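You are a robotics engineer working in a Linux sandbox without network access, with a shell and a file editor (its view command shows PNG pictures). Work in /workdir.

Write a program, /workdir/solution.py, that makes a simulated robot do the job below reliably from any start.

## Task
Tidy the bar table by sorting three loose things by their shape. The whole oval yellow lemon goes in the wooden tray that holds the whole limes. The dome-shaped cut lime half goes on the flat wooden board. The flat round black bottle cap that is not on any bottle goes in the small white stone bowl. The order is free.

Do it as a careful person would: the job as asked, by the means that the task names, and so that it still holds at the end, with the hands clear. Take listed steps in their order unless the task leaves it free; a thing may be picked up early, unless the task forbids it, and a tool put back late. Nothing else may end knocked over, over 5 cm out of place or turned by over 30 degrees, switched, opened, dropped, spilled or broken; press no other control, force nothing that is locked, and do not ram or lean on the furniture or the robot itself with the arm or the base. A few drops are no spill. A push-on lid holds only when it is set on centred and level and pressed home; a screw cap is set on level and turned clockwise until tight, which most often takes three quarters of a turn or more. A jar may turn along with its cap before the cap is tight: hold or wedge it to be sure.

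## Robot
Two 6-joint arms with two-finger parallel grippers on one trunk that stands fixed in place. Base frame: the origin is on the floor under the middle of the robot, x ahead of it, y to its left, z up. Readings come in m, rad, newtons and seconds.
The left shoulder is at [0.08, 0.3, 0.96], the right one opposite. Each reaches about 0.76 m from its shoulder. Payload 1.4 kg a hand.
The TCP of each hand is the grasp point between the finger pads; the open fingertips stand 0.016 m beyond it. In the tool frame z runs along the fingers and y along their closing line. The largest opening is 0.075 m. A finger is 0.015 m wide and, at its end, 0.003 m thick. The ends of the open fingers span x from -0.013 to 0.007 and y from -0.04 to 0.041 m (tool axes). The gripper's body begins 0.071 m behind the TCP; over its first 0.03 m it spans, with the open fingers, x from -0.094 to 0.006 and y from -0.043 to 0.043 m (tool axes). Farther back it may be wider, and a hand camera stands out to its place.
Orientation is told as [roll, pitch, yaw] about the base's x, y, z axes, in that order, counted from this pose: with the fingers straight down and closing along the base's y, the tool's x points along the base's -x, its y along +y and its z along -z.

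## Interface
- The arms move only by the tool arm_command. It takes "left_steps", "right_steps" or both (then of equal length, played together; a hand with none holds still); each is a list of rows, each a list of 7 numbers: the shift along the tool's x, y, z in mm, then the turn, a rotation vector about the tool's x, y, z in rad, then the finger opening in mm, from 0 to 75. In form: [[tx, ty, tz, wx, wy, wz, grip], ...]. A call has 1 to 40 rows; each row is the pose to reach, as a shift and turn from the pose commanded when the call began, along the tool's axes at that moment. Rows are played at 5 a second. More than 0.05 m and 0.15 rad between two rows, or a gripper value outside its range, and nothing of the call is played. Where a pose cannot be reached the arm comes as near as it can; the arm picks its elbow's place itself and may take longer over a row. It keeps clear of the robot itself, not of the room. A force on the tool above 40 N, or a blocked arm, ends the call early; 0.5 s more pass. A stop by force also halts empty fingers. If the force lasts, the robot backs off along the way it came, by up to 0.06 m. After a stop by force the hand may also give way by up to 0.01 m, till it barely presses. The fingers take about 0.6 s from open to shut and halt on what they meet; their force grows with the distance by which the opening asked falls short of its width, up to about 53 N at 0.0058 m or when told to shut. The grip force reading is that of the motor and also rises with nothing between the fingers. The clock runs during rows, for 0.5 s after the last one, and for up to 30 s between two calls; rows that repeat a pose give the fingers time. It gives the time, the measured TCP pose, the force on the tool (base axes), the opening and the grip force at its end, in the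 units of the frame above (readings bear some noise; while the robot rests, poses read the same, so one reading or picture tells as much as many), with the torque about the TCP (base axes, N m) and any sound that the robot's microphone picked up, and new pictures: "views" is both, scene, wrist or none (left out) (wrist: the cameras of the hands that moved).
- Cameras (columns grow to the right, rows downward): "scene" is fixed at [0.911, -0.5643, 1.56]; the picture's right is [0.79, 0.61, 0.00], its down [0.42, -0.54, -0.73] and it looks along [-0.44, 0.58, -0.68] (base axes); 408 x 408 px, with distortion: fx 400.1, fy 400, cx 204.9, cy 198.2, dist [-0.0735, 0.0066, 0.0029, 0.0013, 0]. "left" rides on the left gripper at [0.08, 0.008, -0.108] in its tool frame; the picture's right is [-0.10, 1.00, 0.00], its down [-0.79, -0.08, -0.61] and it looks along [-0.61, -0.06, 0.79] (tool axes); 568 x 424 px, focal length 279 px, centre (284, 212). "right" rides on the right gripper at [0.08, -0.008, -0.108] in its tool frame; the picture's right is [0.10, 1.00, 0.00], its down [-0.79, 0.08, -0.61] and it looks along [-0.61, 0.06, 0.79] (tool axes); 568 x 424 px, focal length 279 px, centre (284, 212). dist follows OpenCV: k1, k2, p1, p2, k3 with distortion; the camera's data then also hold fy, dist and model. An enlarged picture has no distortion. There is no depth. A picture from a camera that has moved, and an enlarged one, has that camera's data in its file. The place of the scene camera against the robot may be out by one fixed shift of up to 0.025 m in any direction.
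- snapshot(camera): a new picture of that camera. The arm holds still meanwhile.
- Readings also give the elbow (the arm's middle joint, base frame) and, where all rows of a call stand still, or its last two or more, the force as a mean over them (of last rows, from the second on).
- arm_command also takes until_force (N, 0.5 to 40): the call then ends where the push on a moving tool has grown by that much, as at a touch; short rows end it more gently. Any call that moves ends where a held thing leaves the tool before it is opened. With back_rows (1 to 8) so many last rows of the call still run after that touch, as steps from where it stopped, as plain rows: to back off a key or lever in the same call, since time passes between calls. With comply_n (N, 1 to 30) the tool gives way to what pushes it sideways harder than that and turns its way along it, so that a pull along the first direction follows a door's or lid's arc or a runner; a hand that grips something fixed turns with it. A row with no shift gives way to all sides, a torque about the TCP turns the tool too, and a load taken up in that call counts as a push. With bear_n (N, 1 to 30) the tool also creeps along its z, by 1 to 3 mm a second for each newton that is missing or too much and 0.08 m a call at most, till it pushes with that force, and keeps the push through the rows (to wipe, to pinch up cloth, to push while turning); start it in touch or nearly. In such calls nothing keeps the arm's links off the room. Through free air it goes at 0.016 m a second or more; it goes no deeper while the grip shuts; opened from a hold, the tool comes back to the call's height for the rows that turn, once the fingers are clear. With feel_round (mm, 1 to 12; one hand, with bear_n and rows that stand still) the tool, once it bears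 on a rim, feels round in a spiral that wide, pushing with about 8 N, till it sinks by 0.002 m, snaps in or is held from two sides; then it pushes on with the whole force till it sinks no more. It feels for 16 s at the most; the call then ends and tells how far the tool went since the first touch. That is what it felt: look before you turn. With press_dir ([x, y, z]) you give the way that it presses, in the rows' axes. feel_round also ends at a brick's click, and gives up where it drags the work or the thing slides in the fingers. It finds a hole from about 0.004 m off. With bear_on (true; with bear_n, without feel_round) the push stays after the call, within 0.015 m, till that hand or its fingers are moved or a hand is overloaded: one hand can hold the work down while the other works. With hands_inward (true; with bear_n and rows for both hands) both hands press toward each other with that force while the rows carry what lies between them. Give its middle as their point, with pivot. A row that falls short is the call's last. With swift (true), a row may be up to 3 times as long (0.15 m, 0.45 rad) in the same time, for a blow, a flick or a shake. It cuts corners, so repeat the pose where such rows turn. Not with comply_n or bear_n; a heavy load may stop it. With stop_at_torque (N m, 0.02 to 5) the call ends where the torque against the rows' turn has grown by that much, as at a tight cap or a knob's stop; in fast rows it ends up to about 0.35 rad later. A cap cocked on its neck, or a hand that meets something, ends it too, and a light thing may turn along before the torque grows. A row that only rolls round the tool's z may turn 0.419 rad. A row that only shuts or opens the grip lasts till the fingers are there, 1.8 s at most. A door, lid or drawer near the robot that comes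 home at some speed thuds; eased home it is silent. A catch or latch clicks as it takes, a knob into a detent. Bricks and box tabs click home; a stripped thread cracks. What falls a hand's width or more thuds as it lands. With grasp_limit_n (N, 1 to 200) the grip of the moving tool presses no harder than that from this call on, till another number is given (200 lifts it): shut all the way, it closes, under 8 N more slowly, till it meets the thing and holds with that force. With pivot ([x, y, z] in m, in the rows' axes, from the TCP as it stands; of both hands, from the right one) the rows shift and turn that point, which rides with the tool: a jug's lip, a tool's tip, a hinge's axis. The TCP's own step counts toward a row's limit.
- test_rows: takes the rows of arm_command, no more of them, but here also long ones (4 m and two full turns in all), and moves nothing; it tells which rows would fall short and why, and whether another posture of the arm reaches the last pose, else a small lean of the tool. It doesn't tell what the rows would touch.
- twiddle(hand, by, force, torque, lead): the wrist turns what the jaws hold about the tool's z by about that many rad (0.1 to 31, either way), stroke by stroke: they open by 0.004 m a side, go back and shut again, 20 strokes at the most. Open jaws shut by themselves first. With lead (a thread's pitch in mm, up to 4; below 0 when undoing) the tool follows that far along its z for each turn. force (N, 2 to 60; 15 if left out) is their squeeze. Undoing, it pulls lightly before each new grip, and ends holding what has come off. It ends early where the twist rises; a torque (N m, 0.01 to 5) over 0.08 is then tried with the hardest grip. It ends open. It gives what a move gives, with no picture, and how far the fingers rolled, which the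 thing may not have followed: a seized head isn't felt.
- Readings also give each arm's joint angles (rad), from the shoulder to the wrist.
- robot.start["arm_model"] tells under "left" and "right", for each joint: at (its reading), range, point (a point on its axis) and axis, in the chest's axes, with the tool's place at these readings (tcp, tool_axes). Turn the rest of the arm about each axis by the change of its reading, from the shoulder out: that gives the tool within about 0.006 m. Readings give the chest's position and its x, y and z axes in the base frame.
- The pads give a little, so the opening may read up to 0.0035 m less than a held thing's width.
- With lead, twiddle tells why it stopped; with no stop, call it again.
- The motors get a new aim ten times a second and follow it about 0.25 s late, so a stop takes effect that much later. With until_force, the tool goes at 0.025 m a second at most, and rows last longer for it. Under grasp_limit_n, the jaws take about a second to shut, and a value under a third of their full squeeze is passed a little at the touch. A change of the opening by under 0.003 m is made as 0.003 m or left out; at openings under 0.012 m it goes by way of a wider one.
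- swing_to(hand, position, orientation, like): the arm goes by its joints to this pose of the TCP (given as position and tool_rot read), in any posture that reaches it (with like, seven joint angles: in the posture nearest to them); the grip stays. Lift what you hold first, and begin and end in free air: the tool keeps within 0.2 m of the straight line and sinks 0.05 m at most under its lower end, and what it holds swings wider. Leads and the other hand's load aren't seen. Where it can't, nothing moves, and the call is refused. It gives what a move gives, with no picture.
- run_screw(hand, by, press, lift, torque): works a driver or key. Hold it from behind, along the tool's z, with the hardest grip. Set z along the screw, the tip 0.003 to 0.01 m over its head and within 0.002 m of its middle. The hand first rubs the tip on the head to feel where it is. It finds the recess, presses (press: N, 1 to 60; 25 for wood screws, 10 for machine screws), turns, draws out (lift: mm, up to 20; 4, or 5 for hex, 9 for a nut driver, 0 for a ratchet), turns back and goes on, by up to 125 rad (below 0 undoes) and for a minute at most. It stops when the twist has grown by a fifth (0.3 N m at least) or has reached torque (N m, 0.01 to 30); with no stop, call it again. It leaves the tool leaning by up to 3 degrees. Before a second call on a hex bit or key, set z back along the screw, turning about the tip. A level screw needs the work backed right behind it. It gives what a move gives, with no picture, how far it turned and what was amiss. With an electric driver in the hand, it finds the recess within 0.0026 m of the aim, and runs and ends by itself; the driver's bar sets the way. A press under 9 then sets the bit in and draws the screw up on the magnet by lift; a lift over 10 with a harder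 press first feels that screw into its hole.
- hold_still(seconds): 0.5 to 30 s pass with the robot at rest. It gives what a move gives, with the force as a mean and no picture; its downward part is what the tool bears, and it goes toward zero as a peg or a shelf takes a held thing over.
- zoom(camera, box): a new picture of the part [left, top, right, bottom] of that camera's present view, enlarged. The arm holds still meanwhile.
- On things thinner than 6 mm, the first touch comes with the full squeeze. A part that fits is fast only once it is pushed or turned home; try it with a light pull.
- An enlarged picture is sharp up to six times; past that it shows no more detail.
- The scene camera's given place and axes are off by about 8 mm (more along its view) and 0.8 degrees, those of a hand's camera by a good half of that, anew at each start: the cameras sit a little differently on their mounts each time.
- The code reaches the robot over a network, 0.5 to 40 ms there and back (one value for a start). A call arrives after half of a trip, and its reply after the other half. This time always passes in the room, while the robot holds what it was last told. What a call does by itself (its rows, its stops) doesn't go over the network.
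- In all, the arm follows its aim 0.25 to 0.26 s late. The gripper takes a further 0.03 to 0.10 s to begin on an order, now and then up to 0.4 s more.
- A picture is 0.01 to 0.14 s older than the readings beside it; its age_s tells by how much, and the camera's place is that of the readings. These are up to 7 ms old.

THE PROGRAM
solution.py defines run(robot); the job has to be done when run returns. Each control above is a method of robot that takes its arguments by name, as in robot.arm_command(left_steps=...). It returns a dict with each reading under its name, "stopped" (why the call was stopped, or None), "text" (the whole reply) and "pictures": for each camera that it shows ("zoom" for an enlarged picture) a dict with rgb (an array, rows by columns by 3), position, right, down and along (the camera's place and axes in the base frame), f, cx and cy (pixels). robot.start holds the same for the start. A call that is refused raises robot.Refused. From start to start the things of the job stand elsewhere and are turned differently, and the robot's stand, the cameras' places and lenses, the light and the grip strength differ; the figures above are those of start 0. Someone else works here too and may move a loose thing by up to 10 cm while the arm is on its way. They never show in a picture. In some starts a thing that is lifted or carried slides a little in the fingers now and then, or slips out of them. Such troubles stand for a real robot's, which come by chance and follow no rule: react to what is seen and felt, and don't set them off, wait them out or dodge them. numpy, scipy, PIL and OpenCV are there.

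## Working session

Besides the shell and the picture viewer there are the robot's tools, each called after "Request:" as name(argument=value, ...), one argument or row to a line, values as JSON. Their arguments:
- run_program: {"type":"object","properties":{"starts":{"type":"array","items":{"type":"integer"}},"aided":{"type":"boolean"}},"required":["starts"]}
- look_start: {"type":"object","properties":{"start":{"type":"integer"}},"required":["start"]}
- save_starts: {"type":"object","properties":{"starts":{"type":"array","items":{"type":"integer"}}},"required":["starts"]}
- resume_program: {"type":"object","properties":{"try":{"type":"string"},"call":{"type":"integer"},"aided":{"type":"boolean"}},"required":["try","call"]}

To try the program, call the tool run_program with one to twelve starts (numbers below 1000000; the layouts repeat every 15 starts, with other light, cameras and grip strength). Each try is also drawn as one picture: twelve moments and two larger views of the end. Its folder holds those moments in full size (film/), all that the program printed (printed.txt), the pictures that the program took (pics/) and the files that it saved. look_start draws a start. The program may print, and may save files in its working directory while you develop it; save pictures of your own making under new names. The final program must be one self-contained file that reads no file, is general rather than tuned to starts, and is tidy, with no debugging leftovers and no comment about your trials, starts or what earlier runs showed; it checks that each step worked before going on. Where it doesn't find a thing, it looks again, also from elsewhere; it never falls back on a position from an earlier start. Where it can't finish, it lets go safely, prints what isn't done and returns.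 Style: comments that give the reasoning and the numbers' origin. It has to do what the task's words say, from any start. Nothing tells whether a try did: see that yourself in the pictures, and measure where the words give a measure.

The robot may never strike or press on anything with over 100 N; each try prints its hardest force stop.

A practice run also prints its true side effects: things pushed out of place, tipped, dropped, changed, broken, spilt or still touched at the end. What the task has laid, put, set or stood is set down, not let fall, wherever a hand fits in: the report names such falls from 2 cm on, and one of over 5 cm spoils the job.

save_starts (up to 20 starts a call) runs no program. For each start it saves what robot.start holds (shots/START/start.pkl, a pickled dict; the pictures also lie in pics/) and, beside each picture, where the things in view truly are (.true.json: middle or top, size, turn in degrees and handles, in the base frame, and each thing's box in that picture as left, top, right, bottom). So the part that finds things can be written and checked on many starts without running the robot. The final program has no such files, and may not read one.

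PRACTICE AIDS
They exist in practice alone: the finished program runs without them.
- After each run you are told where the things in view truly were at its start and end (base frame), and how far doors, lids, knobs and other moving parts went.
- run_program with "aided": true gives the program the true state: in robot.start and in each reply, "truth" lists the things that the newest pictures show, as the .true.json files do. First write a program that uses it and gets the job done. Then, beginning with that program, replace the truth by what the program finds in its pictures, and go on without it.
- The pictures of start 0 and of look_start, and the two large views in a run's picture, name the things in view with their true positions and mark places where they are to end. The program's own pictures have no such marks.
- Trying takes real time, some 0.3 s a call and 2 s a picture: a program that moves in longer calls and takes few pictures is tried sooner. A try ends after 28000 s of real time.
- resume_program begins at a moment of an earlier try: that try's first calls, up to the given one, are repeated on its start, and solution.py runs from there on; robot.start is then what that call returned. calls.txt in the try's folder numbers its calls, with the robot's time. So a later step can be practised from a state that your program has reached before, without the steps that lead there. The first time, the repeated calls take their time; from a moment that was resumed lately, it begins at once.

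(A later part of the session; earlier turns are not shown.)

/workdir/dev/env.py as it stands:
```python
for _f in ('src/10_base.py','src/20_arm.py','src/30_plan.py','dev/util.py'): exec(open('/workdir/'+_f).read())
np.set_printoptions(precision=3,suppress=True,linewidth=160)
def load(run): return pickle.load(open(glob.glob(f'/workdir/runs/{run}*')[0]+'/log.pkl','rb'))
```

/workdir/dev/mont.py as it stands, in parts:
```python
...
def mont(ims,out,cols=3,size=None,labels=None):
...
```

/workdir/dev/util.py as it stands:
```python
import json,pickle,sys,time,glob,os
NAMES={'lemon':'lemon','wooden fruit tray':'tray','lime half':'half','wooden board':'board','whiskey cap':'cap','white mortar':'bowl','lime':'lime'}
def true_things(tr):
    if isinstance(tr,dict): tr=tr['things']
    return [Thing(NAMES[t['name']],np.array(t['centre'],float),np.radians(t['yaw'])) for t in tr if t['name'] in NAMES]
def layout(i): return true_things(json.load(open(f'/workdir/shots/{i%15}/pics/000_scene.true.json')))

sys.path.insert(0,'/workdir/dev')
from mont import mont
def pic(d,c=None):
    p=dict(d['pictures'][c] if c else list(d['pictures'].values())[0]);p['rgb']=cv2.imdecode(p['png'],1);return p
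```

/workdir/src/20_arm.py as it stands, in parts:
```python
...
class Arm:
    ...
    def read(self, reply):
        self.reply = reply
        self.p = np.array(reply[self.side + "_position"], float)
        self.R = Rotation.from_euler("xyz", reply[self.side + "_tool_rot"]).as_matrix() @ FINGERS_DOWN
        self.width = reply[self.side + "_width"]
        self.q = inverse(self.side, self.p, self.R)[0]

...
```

Request:
run_program(
  starts=[2,3,5,6,7,8,9,10,11,12,13,14],
  aided=true,
)

```text
start 2: the program ran to its end; ended at 114 s after 78 calls; force stops 0; side effects: none; picture: runs/011_start2/film.png
truly, at the start (base frame, m): lemon middle [0.496, -0.067, 0.928], turned 3.0 degrees; wooden fruit tray middle [0.574, -0.225, 0.917], turned -165.0 degrees; lime half middle [0.494, 0.131, 0.913], turned -44.0 degrees; wooden board middle [0.71, 0.2, 0.911], turned 0.0 degrees; whiskey cap middle [0.59, 0.005, 0.907], turned -70.0 degrees; white mortar middle [0.735, 0.011, 0.925], turned -164.0 degrees; lime middle [0.583, -0.264, 0.929], turned 103.0 degrees; lime middle [0.566, -0.191, 0.929], turned 113.0 degrees; lime middle [0.651, -0.248, 0.929], turned 103.0 degrees; lime middle [0.634, -0.175, 0.929], turned 113.0 degrees
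truly, at the end (base frame, m): lemon middle [0.514, -0.239, 0.934], turned 1.0 degrees; wooden fruit tray middle [0.574, -0.225, 0.917], turned -165.0 degrees; lime half middle [0.644, 0.211, 0.935], turned -29.0 degrees; wooden board middle [0.71, 0.2, 0.911], turned 0.0 degrees; whiskey cap middle [0.59, 0.006, 0.907], turned -70.0 degrees; white mortar middle [0.735, 0.011, 0.925], turned -164.0 degrees

start 3: the program ran to its end; ended at 129 s after 87 calls; force stops 0; side effects: none; picture: runs/011_start3/film.png
truly, at the start (base frame, m): lemon middle [0.464, -0.132, 0.928], turned 123.0 degrees; wooden fruit tray middle [0.65, -0.13, 0.917], turned 0.0 degrees; lime half middle [0.456, 0.045, 0.913], turned 130.0 degrees; wooden board middle [0.557, 0.357, 0.911], turned -99.0 degrees; whiskey cap middle [0.54, 0.055, 0.907], turned -70.0 degrees; white mortar middle [0.692, 0.04, 0.925], turned 100.0 degrees; lime middle [0.579, -0.163, 0.929], turned -82.0 degrees; lime middle [0.581, -0.088, 0.929], turned -92.0 degrees; lime middle [0.649, -0.165, 0.929], turned -82.0 degrees; lime middle [0.651, -0.09, 0.929], turned -92.0 degrees; tongs middle [0.745, -0.365, 0.915], turned -86.0 degrees
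truly, at the end (base frame, m): lemon middle [0.731, -0.138, 0.936], turned -134.0 degrees; wooden fruit tray middle [0.65, -0.13, 0.917], turned 0.0 degrees; lime half middle [0.555, 0.386, 0.935], turned 174.0 degrees; wooden board middle [0.557, 0.357, 0.911], turned -99.0 degrees; whiskey cap middle [0.71, 0.029, 0.919], turned -73.0 degrees; white mortar middle [0.691, 0.041, 0.925], turned 100.0 degrees

start 5: the program ran to its end; ended at 125 s after 87 calls; force stops 0; side effects: none; picture: runs/011_start5/film.png
truly, at the start (base frame, m): lemon middle [0.463, -0.055, 0.928], turned 99.0 degrees; wooden fruit tray middle [0.556, -0.291, 0.917], turned -9.0 degrees; lime half middle [0.455, 0.092, 0.913], turned 111.0 degrees; wooden board middle [0.654, 0.228, 0.911], turned 95.0 degrees; whiskey cap middle [0.54, -0.045, 0.907], turned -70.0 degrees; white mortar middle [0.702, -0.033, 0.925], turned -174.0 degrees; lime middle [0.481, -0.312, 0.929], turned -91.0 degrees; lime middle [0.495, -0.239, 0.929], turned -101.0 degrees; lime middle [0.55, -0.325, 0.929], turned -91.0 degrees; lime middle [0.563, -0.252, 0.929], turned -101.0 degrees
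truly, at the end (base frame, m): lemon middle [0.626, -0.309, 0.935], turned 158.0 degrees; wooden fruit tray middle [0.556, -0.291, 0.917], turned -9.0 degrees; lime half middle [0.637, 0.292, 0.935], turned 139.0 degrees; wooden board middle [0.654, 0.228, 0.911], turned 95.0 degrees; whiskey cap middle [0.72, -0.022, 0.919], turned -72.0 degrees; white mortar middle [0.702, -0.033, 0.925], turned -174.0 degrees; lime middle [0.481, -0.313, 0.929], turned -91.0 degrees

start 6: the program ran to its end; ended at 117 s after 77 calls; force stops 0; side effects: none; picture: runs/011_start6/film.png
truly, at the start (base frame, m): lemon middle [0.469, -0.042, 0.928], turned -124.0 degrees; wooden fruit tray middle [0.65, -0.13, 0.917], turned 0.0 degrees; lime half middle [0.446, 0.127, 0.913], turned 89.0 degrees; wooden board middle [0.567, 0.313, 0.911], turned 168.0 degrees; whiskey cap middle [0.54, 0.055, 0.907], turned -70.0 degrees; white mortar middle [0.743, 0.065, 0.925], turned -54.0 degrees; lime middle [0.579, -0.163, 0.929], turned -82.0 degrees; lime middle [0.581, -0.088, 0.929], turned -92.0 degrees; lime middle [0.649, -0.165, 0.929], turned -82.0 degrees; lime middle [0.651, -0.09, 0.929], turned -92.0 degrees; tongs middle [0.745, -0.365, 0.915], turned -86.0 degrees
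truly, at the end (base frame, m): lemon middle [0.731, -0.134, 0.934], turned -126.0 degrees; wooden fruit tray middle [0.65, -0.13, 0.917], turned 0.0 degrees; lime half middle [0.562, 0.31, 0.935], turned 115.0 degrees; wooden board middle [0.567, 0.313, 0.911], turned 168.0 degrees; whiskey cap middle [0.506, 0.065, 0.907], turned -57.0 degrees; white mortar middle [0.743, 0.065, 0.925], turned -54.0 degrees

start 7: the program ran to its end; ended at 131 s after 89 calls; force stops 0; side effects: none; picture: runs/011_start7/film.png
truly, at the start (base frame, m): lemon middle [0.492, -0.077, 0.928], turned 38.0 degrees; wooden fruit tray middle [0.608, -0.264, 0.917], turned -17.0 degrees; lime half middle [0.494, 0.139, 0.913], turned -127.0 degrees; wooden board middle [0.704, 0.215, 0.911], turned 3.0 degrees; whiskey cap middle [0.59, 0.005, 0.907], turned -70.0 degrees; white mortar middle [0.696, 0.017, 0.925], turned -174.0 degrees; lime middle [0.53, -0.275, 0.929], turned -99.0 degrees; lime middle [0.555, -0.204, 0.929], turned -109.0 degrees; lime middle [0.597, -0.297, 0.929], turned -99.0 degrees; lime middle [0.621, -0.226, 0.929], turned -109.0 degrees
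truly, at the end (base frame, m): lemon middle [0.681, -0.293, 0.934], turned 28.0 degrees; wooden fruit tray middle [0.608, -0.264, 0.917], turned -17.0 degrees; lime half middle [0.642, 0.225, 0.935], turned -112.0 degrees; wooden board middle [0.704, 0.215, 0.911], turned 3.0 degrees; whiskey cap middle [0.711, 0.015, 0.919], turned -61.0 degrees; white mortar middle [0.695, 0.018, 0.925], turned -175.0 degrees
truly, parts that move: kitchen scale tare button slides from 0 (shut) to 2 (open) mm: -0 at the start, -0 to -0 on the way, -0 at the end

start 8: the program ran to its end; ended at 135 s after 89 calls; force stops 0; side effects: none; picture: runs/011_start8/film.png
truly, at the start (base frame, m): lemon middle [0.442, -0.227, 0.928], turned -36.0 degrees; wooden fruit tray middle [0.65, -0.23, 0.917], turned 0.0 degrees; lime half middle [0.461, -0.083, 0.913], turned 173.0 degrees; wooden board middle [0.594, 0.237, 0.911], turned -177.0 degrees; whiskey cap middle [0.54, -0.045, 0.907], turned -70.0 degrees; white mortar middle [0.714, -0.045, 0.925], turned -110.0 degrees; lime middle [0.579, -0.263, 0.929], turned -82.0 degrees; lime middle [0.581, -0.188, 0.929], turned -92.0 degrees; lime middle [0.649, -0.265, 0.929], turned -82.0 degrees; lime middle [0.651, -0.19, 0.929], turned -92.0 degrees
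truly, at the end (base frame, m): lemon middle [0.732, -0.242, 0.937], turned 50.0 degrees; wooden fruit tray middle [0.65, -0.23, 0.917], turned 0.0 degrees; lime half middle [0.591, 0.229, 0.935], turned -143.0 degrees; wooden board middle [0.594, 0.237, 0.911], turned -177.0 degrees; whiskey cap middle [0.729, -0.034, 0.919], turned -72.0 degrees; white mortar middle [0.714, -0.045, 0.925], turned -110.0 degrees

start 9: the program ran to its end; ended at 119 s after 74 calls; force stops 0; side effects: none; picture: runs/011_start9/film.png
truly, at the start (base frame, m): lemon middle [0.493, -0.021, 0.928], turned 157.0 degrees; wooden fruit tray middle [0.7, -0.18, 0.917], turned 0.0 degrees; lime half middle [0.498, 0.09, 0.913], turned 11.0 degrees; wooden board middle [0.717, 0.26, 0.911], turned -180.0 degrees; whiskey cap middle [0.59, 0.005, 0.907], turned -70.0 degrees; white mortar middle [0.755, -0.002, 0.925], turned -179.0 degrees; lime middle [0.629, -0.213, 0.929], turned -82.0 degrees; lime middle [0.631, -0.138, 0.929], turned -92.0 degrees; lime middle [0.699, -0.215, 0.929], turned -82.0 degrees; lime middle [0.701, -0.14, 0.929], turned -92.0 degrees; tongs middle [0.795, -0.415, 0.915], turned -86.0 degrees
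truly, at the end (base frame, m): lemon middle [0.783, -0.195, 0.935], turned -133.0 degrees; wooden fruit tray middle [0.7, -0.18, 0.917], turned 0.0 degrees; lime half middle [0.649, 0.269, 0.935], turned 30.0 degrees; wooden board middle [0.717, 0.26, 0.911], turned -180.0 degrees; whiskey cap middle [0.59, 0.006, 0.907], turned -70.0 degrees; white mortar middle [0.755, -0.002, 0.925], turned -179.0 degrees

start 10: the program ran to its end; ended at 131 s after 89 calls; force stops 0; side effects: none; picture: runs/011_start10/film.png
truly, at the start (base frame, m): lemon middle [0.414, -0.262, 0.928], turned -131.0 degrees; wooden fruit tray middle [0.642, -0.261, 0.917], turned 1.0 degrees; lime half middle [0.383, -0.1, 0.913], turned -42.0 degrees; wooden board middle [0.537, 0.17, 0.911], turned 9.0 degrees; whiskey cap middle [0.49, -0.095, 0.907], turned -70.0 degrees; white mortar middle [0.629, -0.068, 0.925], turned -158.0 degrees; lime middle [0.571, -0.294, 0.929], turned -81.0 degrees; lime middle [0.573, -0.219, 0.929], turned -91.0 degrees; lime middle [0.641, -0.296, 0.929], turned -81.0 degrees; lime middle [0.643, -0.221, 0.929], turned -91.0 degrees; tongs middle [0.695, -0.515, 0.915], turned -86.0 degrees
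truly, at the end (base frame, m): lemon middle [0.723, -0.258, 0.935], turned -129.0 degrees; wooden fruit tray middle [0.642, -0.261, 0.917], turned 1.0 degrees; lime half middle [0.512, 0.157, 0.935], turned 1.0 degrees; wooden board middle [0.537, 0.17, 0.911], turned 9.0 degrees; whiskey cap middle [0.649, -0.059, 0.919], turned -76.0 degrees; white mortar middle [0.629, -0.068, 0.925], turned -158.0 degrees
truly, parts that move: kitchen scale tare button slides from 0 (shut) to 2 (open) mm: -0 at the start, -0 to -0 on the way, -0 at the end

start 11: the program ran to its end; ended at 135 s after 90 calls; force stops 0; side effects: none; picture: runs/011_start11/film.png
truly, at the start (base frame, m): lemon middle [0.454, -0.179, 0.928], turned 103.0 degrees; wooden fruit tray middle [0.65, -0.18, 0.917], turned 0.0 degrees; lime half middle [0.431, 0.044, 0.913], turned -102.0 degrees; wooden board middle [0.625, 0.284, 0.911], turned 2.0 degrees; whiskey cap middle [0.54, 0.005, 0.907], turned -70.0 degrees; white mortar middle [0.698, 0.001, 0.925], turned 84.0 degrees; lime middle [0.579, -0.213, 0.929], turned -82.0 degrees; lime middle [0.581, -0.138, 0.929], turned -92.0 degrees; lime middle [0.649, -0.215, 0.929], turned -82.0 degrees; lime middle [0.651, -0.14, 0.929], turned -92.0 degrees
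truly, at the end (base frame, m): lemon middle [0.725, -0.17, 0.934], turned 60.0 degrees; wooden fruit tray middle [0.65, -0.18, 0.917], turned 0.0 degrees; lime half middle [0.576, 0.28, 0.935], turned -73.0 degrees; wooden board middle [0.625, 0.284, 0.911], turned 2.0 degrees; whiskey cap middle [0.708, -0.007, 0.919], turned -63.0 degrees; white mortar middle [0.698, 0.001, 0.925], turned 84.0 degrees

start 12: the program ran to its end; ended at 136 s after 89 calls; force stops 0; side effects: none; picture: runs/011_start12/film.png
truly, at the start (base frame, m): lemon middle [0.418, -0.273, 0.928], turned -93.0 degrees; wooden fruit tray middle [0.6, -0.28, 0.917], turned 0.0 degrees; lime half middle [0.397, -0.071, 0.913], turned -162.0 degrees; wooden board middle [0.578, 0.103, 0.911], turned -174.0 degrees; whiskey cap middle [0.49, -0.095, 0.907], turned -70.0 degrees; white mortar middle [0.755, -0.105, 0.925], turned 14.0 degrees; lime middle [0.529, -0.313, 0.929], turned -82.0 degrees; lime middle [0.531, -0.238, 0.929], turned -92.0 degrees; lime middle [0.599, -0.315, 0.929], turned -82.0 degrees; lime middle [0.601, -0.24, 0.929], turned -92.0 degrees; tongs middle [0.695, -0.515, 0.915], turned -86.0 degrees
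truly, at the end (base frame, m): lemon middle [0.675, -0.269, 0.934], turned 140.0 degrees; wooden fruit tray middle [0.6, -0.28, 0.917], turned 0.0 degrees; lime half middle [0.525, 0.097, 0.935], turned -136.0 degrees; wooden board middle [0.578, 0.103, 0.911], turned -174.0 degrees; whiskey cap middle [0.769, -0.108, 0.919], turned -119.0 degrees; white mortar middle [0.755, -0.105, 0.925], turned 15.0 degrees; lime middle [0.529, -0.313, 0.929], turned -82.0 degrees

start 13: the program ran to its end; ended at 126 s after 89 calls; force stops 0; side effects: none; picture: runs/011_start13/film.png
truly, at the start (base frame, m): lemon middle [0.409, -0.2, 0.928], turned 70.0 degrees; wooden fruit tray middle [0.6, -0.18, 0.917], turned 0.0 degrees; lime half middle [0.404, 0.152, 0.913], turned -168.0 degrees; wooden board middle [0.673, 0.223, 0.911], turned -6.0 degrees; whiskey cap middle [0.49, 0.005, 0.907], turned -70.0 degrees; white mortar middle [0.676, 0.003, 0.925], turned -120.0 degrees; lime middle [0.529, -0.213, 0.929], turned -82.0 degrees; lime middle [0.531, -0.138, 0.929], turned -92.0 degrees; lime middle [0.599, -0.215, 0.929], turned -82.0 degrees; lime middle [0.601, -0.14, 0.929], turned -92.0 degrees; tongs middle [0.695, -0.415, 0.915], turned -86.0 degrees
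truly, at the end (base frame, m): lemon middle [0.679, -0.2, 0.937], turned 37.0 degrees; wooden fruit tray middle [0.6, -0.18, 0.917], turned 0.0 degrees; lime half middle [0.607, 0.229, 0.935], turned -157.0 degrees; wooden board middle [0.673, 0.223, 0.911], turned -6.0 degrees; whiskey cap middle [0.692, -0.003, 0.919], turned -47.0 degrees; white mortar middle [0.676, 0.003, 0.925], turned -120.0 degrees

start 14: the program ran to its end; ended at 123 s after 78 calls; force stops 0; side effects: none; picture: runs/011_start14/film.png
truly, at the start (base frame, m): lemon middle [0.469, -0.106, 0.928], turned -74.0 degrees; wooden fruit tray middle [0.65, -0.13, 0.917], turned 0.0 degrees; lime half middle [0.455, 0.093, 0.913], turned 116.0 degrees; wooden board middle [0.601, 0.321, 0.911], turned -172.0 degrees; whiskey cap middle [0.54, 0.055, 0.907], turned -70.0 degrees; white mortar middle [0.729, 0.051, 0.925], turned 24.0 degrees; lime middle [0.579, -0.163, 0.929], turned -82.0 degrees; lime middle [0.581, -0.088, 0.929], turned -92.0 degrees; lime middle [0.649, -0.165, 0.929], turned -82.0 degrees; lime middle [0.651, -0.09, 0.929], turned -92.0 degrees; tongs middle [0.745, -0.365, 0.915], turned -86.0 degrees
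truly, at the end (base frame, m):
```

```bash
cd /workdir && for r in 2 6 9 14; do echo "== $r"; grep -A30 '^cap' runs/011_start$r/out.txt; done; grep -H -E "TROUBLE|MOVED|SHORT" runs/01[01]*/out.txt; grep -H "true-read" runs/01[01]*/out.txt | awk '{$1="";print}' | cut -c1-34 | paste - - - - - -
```

```text
== 2
cap left 0.020680290464060624 [0.583 0.009 0.92 ]
   cap far miss [ 0.7 -0.8  0.5] w 0.075
   cap near miss [-1.4  0.9  2.2] w 0.075
  first [-0.2  0.2  7.3]
     settle [1.6 1.2 6.7]
     settle [ 0.5 -1.2  7.2]
   cap at miss [ 0.5 -1.2  7.2] w 0.075
   cap shut miss [-0.6 -4.5  6.4] w 0.0373
  pushed [0.    0.001 0.   ] 14.5
  release 0.32559768403262546 (np.float64(0.015540596530417857), array([ 3.454, 66.002, -2.75 ]), array([ 0.008, -0.008])) [0.725 0.017 0.94 ]
TROUBLE no pose to look from
== 6
cap left 0.020726746249558066 [0.533 0.059 0.92 ]
   cap far miss [-0.3 -0.1  0.2] w 0.0749
   cap near miss [-1.   0.4  0.2] w 0.0749
  first [-0.6  0.7  0.3]
   cap at miss [-0.6  0.7  0.3] w 0.0749
   cap shut miss [ 2.5 -0.7  1.9] w 0.0364
  pushed [-0.002 -0.005  0.   ] 12.5
  release 0.3296848804554225 (np.float64(0.016217628974582905), array([ 3.592, 64.253, -1.658]), array([ 0.002, -0.009])) [0.737 0.058 0.94 ]
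   cap lifted miss [0. 0. 0.] w 0.0364
TROUBLE left arm stopped: stopped in row 14 (left hand): the held thing left the tool; the commanded pose is now the measured one
== 9
cap right 0.02077169857915651 [0.583 0.001 0.92 ]
   cap far miss [1.  1.4 3.1] w 0.075
   cap near miss [-2.6 -2.4 -1.7] w 0.075
  first [-0.6 -0.7 -0.5]
   cap at miss [-0.6 -0.7 -0.5] w 0.075
   cap shut miss [ 0.5  1.3 -1.7] w 0.0369
  pushed [0.    0.001 0.   ] 14.4
  release 0.5270250777358038 (np.float64(0.02865553746554655), array([-3.304, 68.198,  5.726]), array([0.024, 0.002])) [ 0.731 -0.004  0.954]
TROUBLE no pose to look from
== 14
cap left 0.02067265761720736 [0.533 0.059 0.92 ]
   cap far miss [ 0.3  1.1 -1.4] w 0.0749
   cap near miss [-2.9 -0.1  0.2] w 0.0749
  first [-0.2  1.   0.6]
   cap at miss [-0.2  1.   0.6] w 0.0749
   cap shut miss [3.1 0.3 2.1] w 0.0365
  pushed [-0.002 -0.005  0.   ] 14.3
  release 0.2867026158676579 (np.float64(0.012665152355273863), array([-1.021, 63.423,  2.434]), array([-0.001, -0.004])) [0.729 0.047 0.937]
   cap lifted miss [0. 0. 0.] w 0.0365
TROUBLE left arm stopped: stopped in row 10 (left hand): the held thing left the tool; the commanded pose is now the measured one
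runs/011_start13/out.txt:MOVED [0.404 0.152 0.913] [0.439 0.227 0.913]
runs/011_start14/out.txt:TROUBLE left arm stopped: stopped in row 10 (left hand): the held thing left the tool; the commanded pose is now the measured one
runs/011_start2/out.txt:MOVED [0.494 0.131 0.913] [0.516 0.082 0.913]
runs/011_start2/out.txt:TROUBLE no pose to look from
runs/011_start6/out.txt:TROUBLE left arm stopped: stopped in row 14 (left hand): the held thing left the tool; the commanded pose is now the measured one
runs/011_start8/out.txt:MOVED [ 0.461 -0.083  0.913] [ 0.465 -0.171  0.913]
runs/011_start9/out.txt:TROUBLE no pose to look from
 true-read [-1.5 2.8 1.2]	 true-read [-0.8 -0.1 1.4] [ 0.721	 true-read [ 0.8 -4.5 -1.3]	 true-read [ 1.4 -2.7 -0.1] [0.624	 true-read [-1. -1.2 -2.3]	 true-read [ 0.9 1.6 -1.4] [0.693 
 true-read [-5.9 -2. 7.6]	 true-read [-5. -2.9 6.3] [ 0.706 	 true-read [ 2.4 -7.4 1.7]	 true-read [ 2.7 -7.2 2.3] [0.512 	 true-read [-0.4 -2.8 1. ]	 true-read [-0.4 -1.6 0.2] [ 0.648
 true-read [-1.5 -4.8 1.1]	 true-read [-1.5 -4.9 1.5] [ 0.713	 true-read [-1.9 4.2 2.9]	 true-read [-1.4 5. 2.9] [0.575 0.	 true-read [-2.7 1. 2.5]	 true-read [-3.1 -1. 2.1] [ 0.704 
 true-read [-0.6 -0.5 -2.7]	 true-read [-0.7 -0.4 -3.2] [ 0.66	 true-read [ 1.6 -5.1 1.4]	 true-read [ 0.6 -7.2 1.6] [0.525 	 true-read [ 0.8 1.4 -0.6]	 true-read [ 0.8 -0.8 -1.4] [ 0.75
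 true-read [-2. -4.4 6.6]	 true-read [-1.3 -5. 6.2] [ 0.669 	 true-read [-2. -0.6 -0.2]	 true-read [-1.3 0.7 0.1] [0.606 0	 true-read [ 0.5 -0.7 -1.3]	 true-read [ 0.2 -0.6 -1.5] [ 0.68
 true-read [ 6.2 3.8 -7.9]	 true-read [ 6.9 2.6 -8.6] [ 0.721	 true-read [-1.2 4.3 1.6]	 true-read [-0.6 4. 1.4] [0.566 0.	 true-read [-0. 0.3 1.8]	 true-read [0.8 0.1 0.7] [ 0.516 -
 true-read [-1.2 -3.1 -2.9]	 true-read [-2.7 -4.8 -3.2] [0.641	 true-read [-0.4 6.1 0.2]	 true-read [-1. 5.1 0.1] [ 0.718 -	 true-read [ 2. -2. 0.6]	 true-read [ 1.9 -1. 1. ] [0.555 0
 true-read [-0.4 -2.1 -1.1]	 true-read [-0.5 -2.5 -0.4] [0.711	 true-read [-1.9 4.6 0.9]	 true-read [-1.9 5.7 1.3] [ 0.618 	 true-read [0.8 1.6 2. ]	 true-read [0.5 2.5 1.9] [0.634 0.
 true-read [-1.3 1.4 -0.9]	 true-read [-1.7 1.1 -1.5] [ 0.715	 true-read [-4.6 -1.2 1.4]	 true-read [-5.1 -2.5 0.9] [ 0.711	 true-read [-1. 3.9 0.6]	 true-read [-0.6 3.8 -0.2] [0.564 
 true-read [-1.8 1.6 1.8]	 true-read [-1.3 2. 1.3] [ 0.669 -	 true-read [-2. -2.2 -1.3]	 true-read [-1.2 -0.7 -1. ] [0.64 	 true-read [-1.3 1.3 -4. ]	 true-read [-0.7 1. -1.6] [0.708 0
 true-read [-2. -1.5 1.1]	 true-read [-2.5 -3.3 1. ] [ 0.715	 true-read [ 1.3 -1.2 3.6]	 true-read [ 1.5 -2. 4.5] [0.592 0	 true-read [ 2.2 -5.2 2.5]	 true-read [ 1.9 -5.7 2.3] [ 0.72 
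 true-read [-2.8 2.3 0.8]	 true-read [-3.1 2.6 0.4] [ 0.76 -	 true-read [-1.5 -3.2 -0.9]	 true-read [-1.7 -3.3 -0.4] [0.648		
```

```bash
cd /workdir && cat dev/t3.py dev/mont.py; cat > dev/t4.py <<'E'
exec(open('/workdir/dev/env.py').read())
ims=[]
for r in ('011_start6','011_start14','011_start13'):
    L=load(r)
    for n,tag,kw,d in L:
        if n=='snapshot' and tag in('cap near','cap at','cap shut','cap lifted') :
            ims.append(pic(d)['rgb'][...,::-1])
            print(r,tag,[ (t['name'],t['centre']) for t in d['truth'] if 'cap' in t['name']] if not isinstance(d['truth'],dict) else [ (t['name'],t['centre']) for t in d['truth']['things'] if 'cap' in t['name']])
ims=[cv2.resize(i,(426,318),interpolation=cv2.INTER_AREA) for i in ims]
cv2.imwrite('dev/v.png',np.vstack([np.hstack(ims[i:i+4]) for i in range(0,12,4)]))
E
python dev/t4.py; tail -12 runs/011_start14/calls.txt | cut -c1-200
```

```text
exec(open('dev/env.py').read())
L=load(sys.argv[1]);ims=[];lab=[]
for n,tag,kw,d in L:
    if n=='snapshot' and kw['camera']!='scene' and tag.split()[1] in sys.argv[2:]:
        ims.append(pic(d)['rgb'][...,::-1]);lab.append(tag)
mont(ims,'dev/v.png',len(sys.argv)-2,size=(378,282),labels=lab)
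import sys,cv2,numpy as np
def mont(ims,out,cols=3,size=None,labels=None):
    if size: ims=[cv2.resize(i,size,interpolation=cv2.INTER_AREA) for i in ims]
    h=max(i.shape[0] for i in ims);w=max(i.shape[1] for i in ims)
    rows=(len(ims)+cols-1)//cols
    M=np.zeros((rows*h,cols*w,3),np.uint8)
    for k,i in enumerate(ims):
        y,x=k//cols*h,k%cols*w
        M[y:y+i.shape[0],x:x+i.shape[1]]=i
        if labels: cv2.putText(M,labels[k],(x+3,y+14),0,.5,(255,0,255),1,cv2.LINE_AA)
    cv2.imwrite(out,M)
if __name__=='__main__':
    cols=int(sys.argv[1]);fs=sys.argv[2:]
    mont([cv2.imread(f) for f in fs],'/workdir/dev/v.png',cols,labels=[f.split('/')[-1][:-4] for f in fs])
011_start6 cap near [('whiskey cap', [0.54, 0.055, 0.907])]
011_start6 cap at [('whiskey cap', [0.54, 0.055, 0.907])]
011_start6 cap shut [('whiskey cap', [0.538, 0.05, 0.907])]
011_start6 cap lifted [('whiskey cap', [0.54, 0.049, 0.934])]
011_start14 cap near [('whiskey cap', [0.54, 0.055, 0.907])]
011_start14 cap at [('whiskey cap', [0.54, 0.055, 0.907])]
011_start14 cap shut [('whiskey cap', [0.538, 0.05, 0.907])]
011_start14 cap lifted [('whiskey cap', [0.541, 0.049, 0.933])]
011_start13 cap near [('whiskey cap', [0.49, 0.005, 0.907])]
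011_start13 cap at [('whiskey cap', [0.49, 0.005, 0.907])]
011_start13 cap shut [('whiskey cap', [0.492, 0.008, 0.907])]
011_start13 cap lifted [('whiskey cap', [0.495, 0.005, 0.938])]
67 107.9 s arm_command
68 108.0 s snapshot
69 111.8 s arm_command
70 111.9 s snapshot
71 115.5 s arm_command
72 122.4 s arm_command
73 123.2 s swing_to
74 123.2 s zoom
75 123.3 s zoom
76 123.3 s zoom
77 123.3 s zoom
78 123.4 s snapshot
```

View /workdir/dev/v.png

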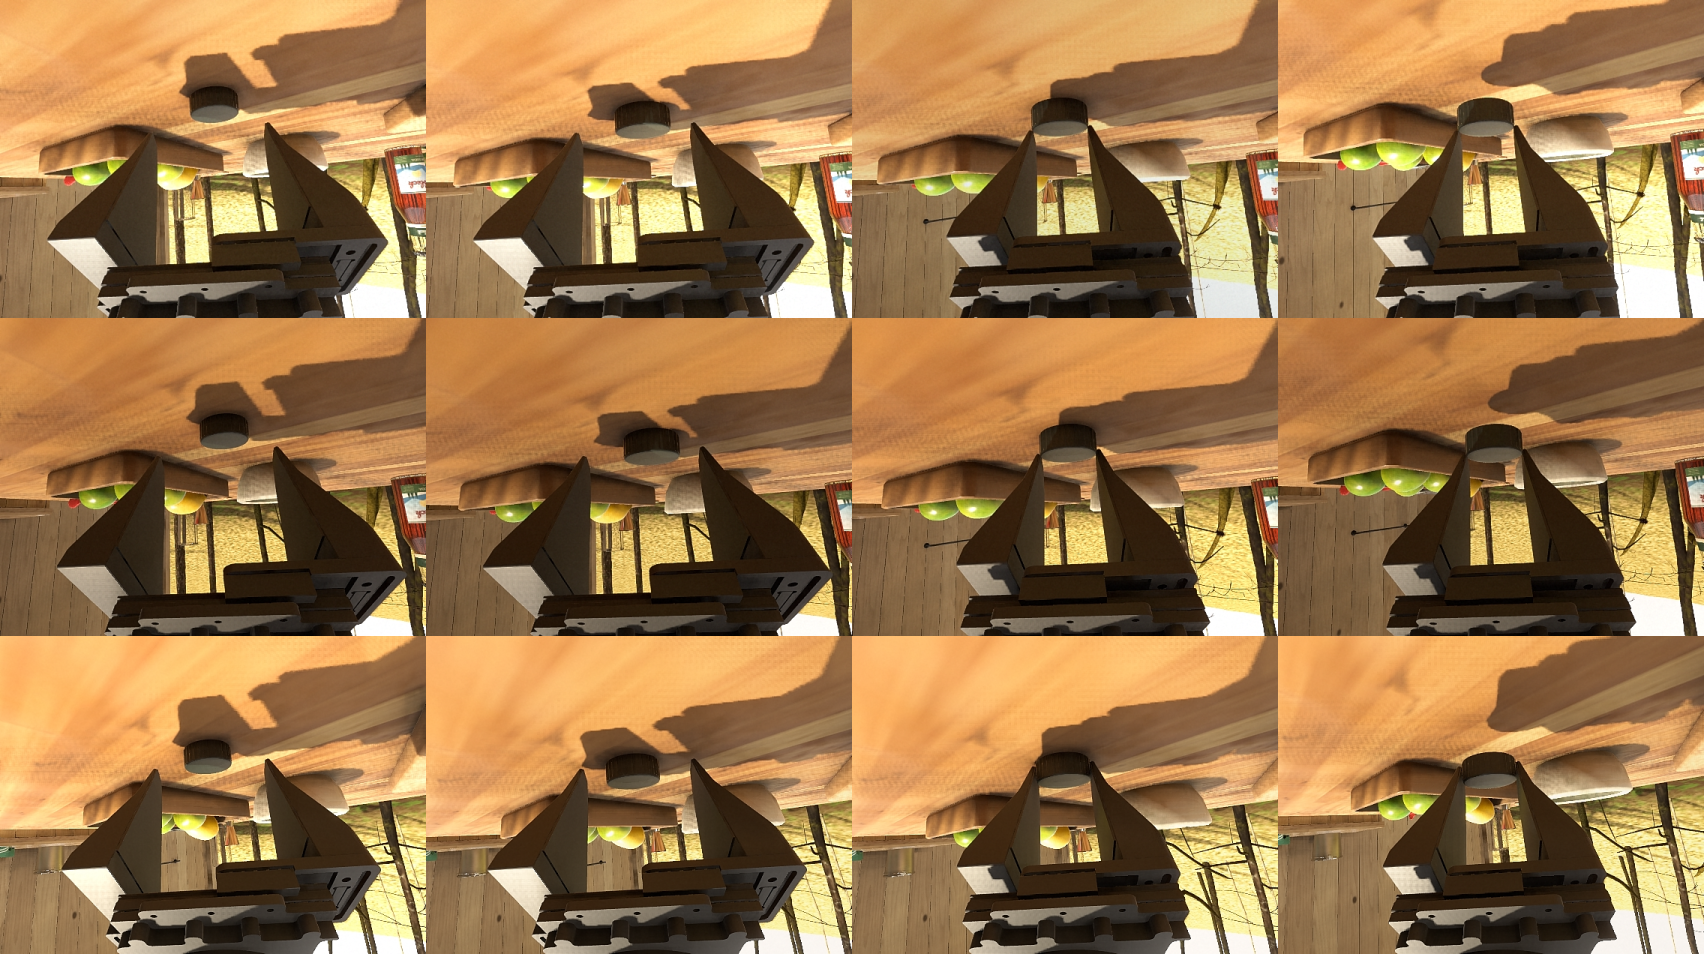

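View /workdir/runs/011_start14/film.png

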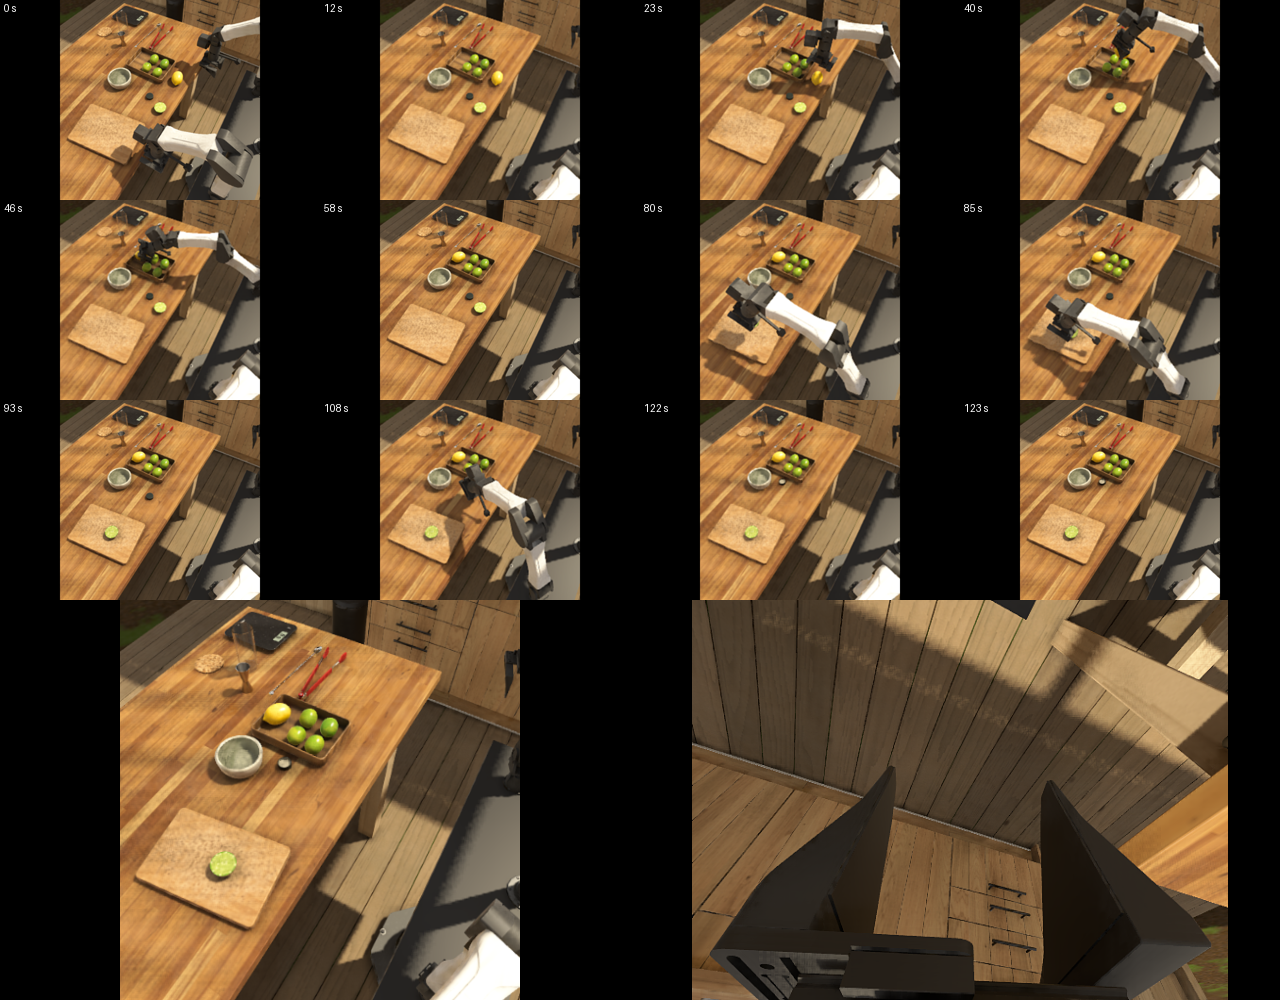

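```bash
cd /workdir && cat > dev/data.py <<'E'
exec(open('/workdir/dev/env.py').read())
def runs(pat='0*'):
    out=[]
    for p in sorted(glob.glob(f'/workdir/runs/{pat}')):
        if os.path.exists(p+'/log.pkl') and int(os.path.basename(p)[:3])>=9: out.append(os.path.basename(p))
    return out
def loadr(r): return pickle.load(open(f'/workdir/runs/{r}/log.pkl','rb'))
def proj(p,P):
    d=np.asarray(P)-p['position'];z=d@p['along']
    return np.stack([p['cx']+p['f']*(d@p['right'])/z,p['cy']+p['f']*(d@p['down'])/z],-1)
E
cat > dev/t5.py <<'E'
exec(open('/workdir/dev/data.py').read())
ims=[];lab=[]
for r in runs():
    L=loadr(r)
    T=[pic(d) for n,tag,kw,d in L if n=='zoom' and tag=='survey']
    if len(T)<4: continue
    if not ims:
        for t in T: print({k:v for k,v in t.items() if k not in('rgb','png')})
        print({k:v for k,v in pic(L[0][3],'scene').items() if k not in('rgb','png')})
    xs=np.arange(0.95,0.30,-0.002);ys=np.arange(0.55,-0.5,-0.002)
    P=np.stack(np.broadcast_arrays(xs[:,None],ys[None],0.91),-1)
    O=np.zeros(P.shape,np.uint8)
    for t in T:
        uv=proj(t,P).astype(np.float32);ok=((uv>2)&(uv<405)).all(-1)
        O[ok]=cv2.remap(t['rgb'],uv[...,0],uv[...,1],1)[ok]
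    ims.append(O[...,::-1]);lab.append(r+' '+str(np.round(T[0]['position'],2)))
mont(ims,'dev/v.png',4,size=(480,297),labels=lab)
E
python dev/t5.py
```

```text
{'position': array([0.996, 0.304, 1.704]), 'right': array([-0.622,  0.783,  0.   ]), 'down': array([ 0.615,  0.488, -0.62 ]), 'along': array([-0.485, -0.385, -0.785]), 'f': 730.5, 'cx': 394.7, 'cy': 382.6, 'age_s': 0.066}
{'position': array([0.996, 0.304, 1.704]), 'right': array([-0.622,  0.783,  0.   ]), 'down': array([ 0.615,  0.488, -0.62 ]), 'along': array([-0.485, -0.385, -0.785]), 'f': 734.4, 'cx': 394.8, 'cy': 5.0, 'age_s': 0.073}
{'position': array([0.996, 0.304, 1.704]), 'right': array([-0.622,  0.783,  0.   ]), 'down': array([ 0.615,  0.488, -0.62 ]), 'along': array([-0.485, -0.385, -0.785]), 'f': 733.0, 'cx': 17.4, 'cy': 382.5, 'age_s': 0.093}
{'position': array([0.996, 0.304, 1.704]), 'right': array([-0.622,  0.783,  0.   ]), 'down': array([ 0.615,  0.488, -0.62 ]), 'along': array([-0.485, -0.385, -0.785]), 'f': 738.1, 'cx': 17.0, 'cy': 4.7, 'age_s': 0.09}
{'position': array([0.996, 0.304, 1.704]), 'right': array([-0.622,  0.783,  0.   ]), 'down': array([ 0.615,  0.488, -0.62 ]), 'along': array([-0.485, -0.385, -0.785]), 'f': 397.2, 'cx': 204.9, 'cy': 198.2, 'fy': 397.0, 'dist': array([-0.073,  0.007,  0.003,  0.001,  0.   ]), 'model': 'radial', 'age_s': 0.076}
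```

View /workdir/dev/v.png

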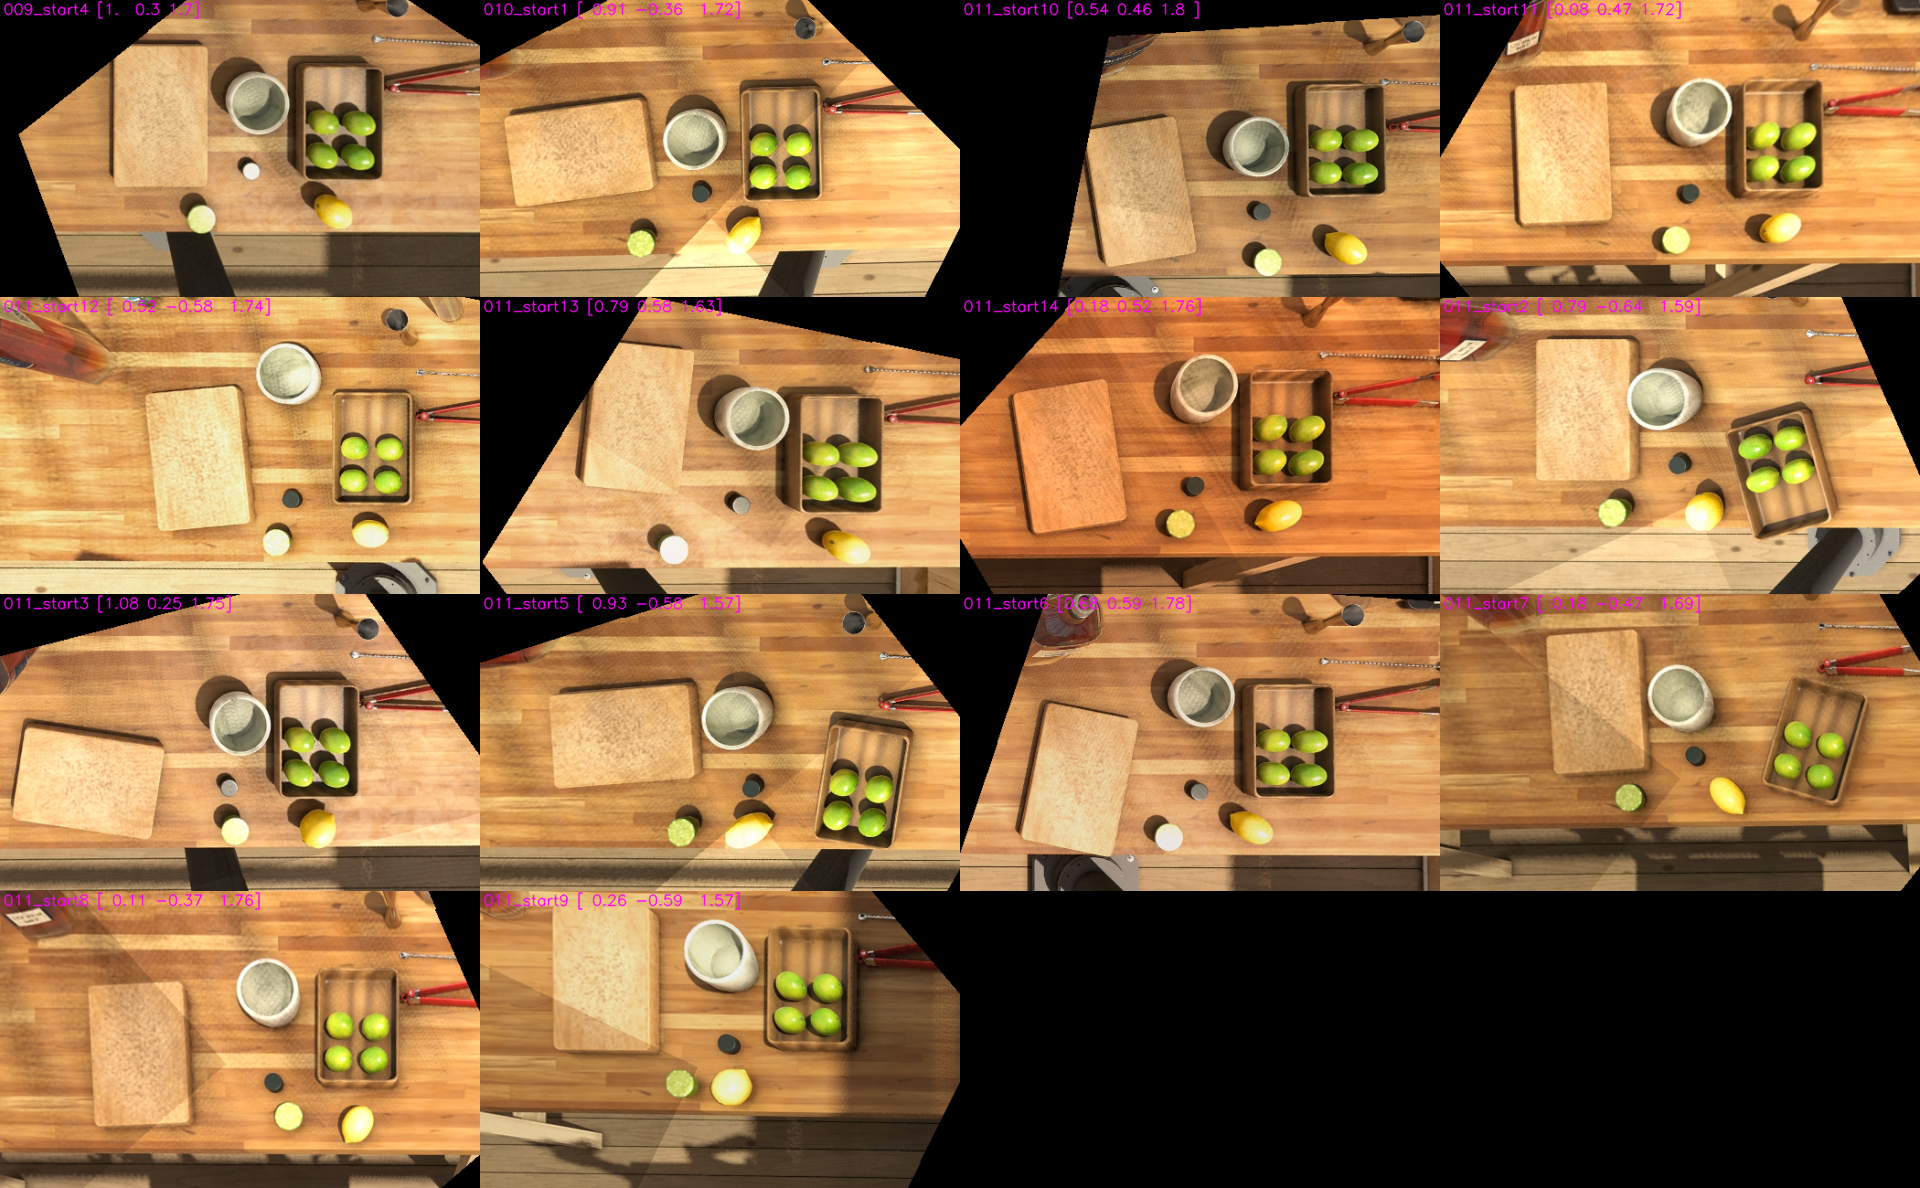

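```bash
cd /workdir && cat > dev/t6.py <<'E'
exec(open('/workdir/dev/data.py').read())
ims=[];lab=[]
tags=sys.argv[1:]
for r in runs():
    L=loadr(r)
    for T in tags:
        D=[d for n,tag,kw,d in L if n=='snapshot' and tag==T and kw['camera']!='scene']
        if D: ims.append(pic(D[-1])['rgb'][20:260,124:444,::-1]);lab.append(r[4:]+' '+T)
mont(ims,'dev/v.png',6,size=(280,210),labels=lab)
E
python dev/t6.py "lemon far" "half far" "cap far"
```

```text
(no output)
```

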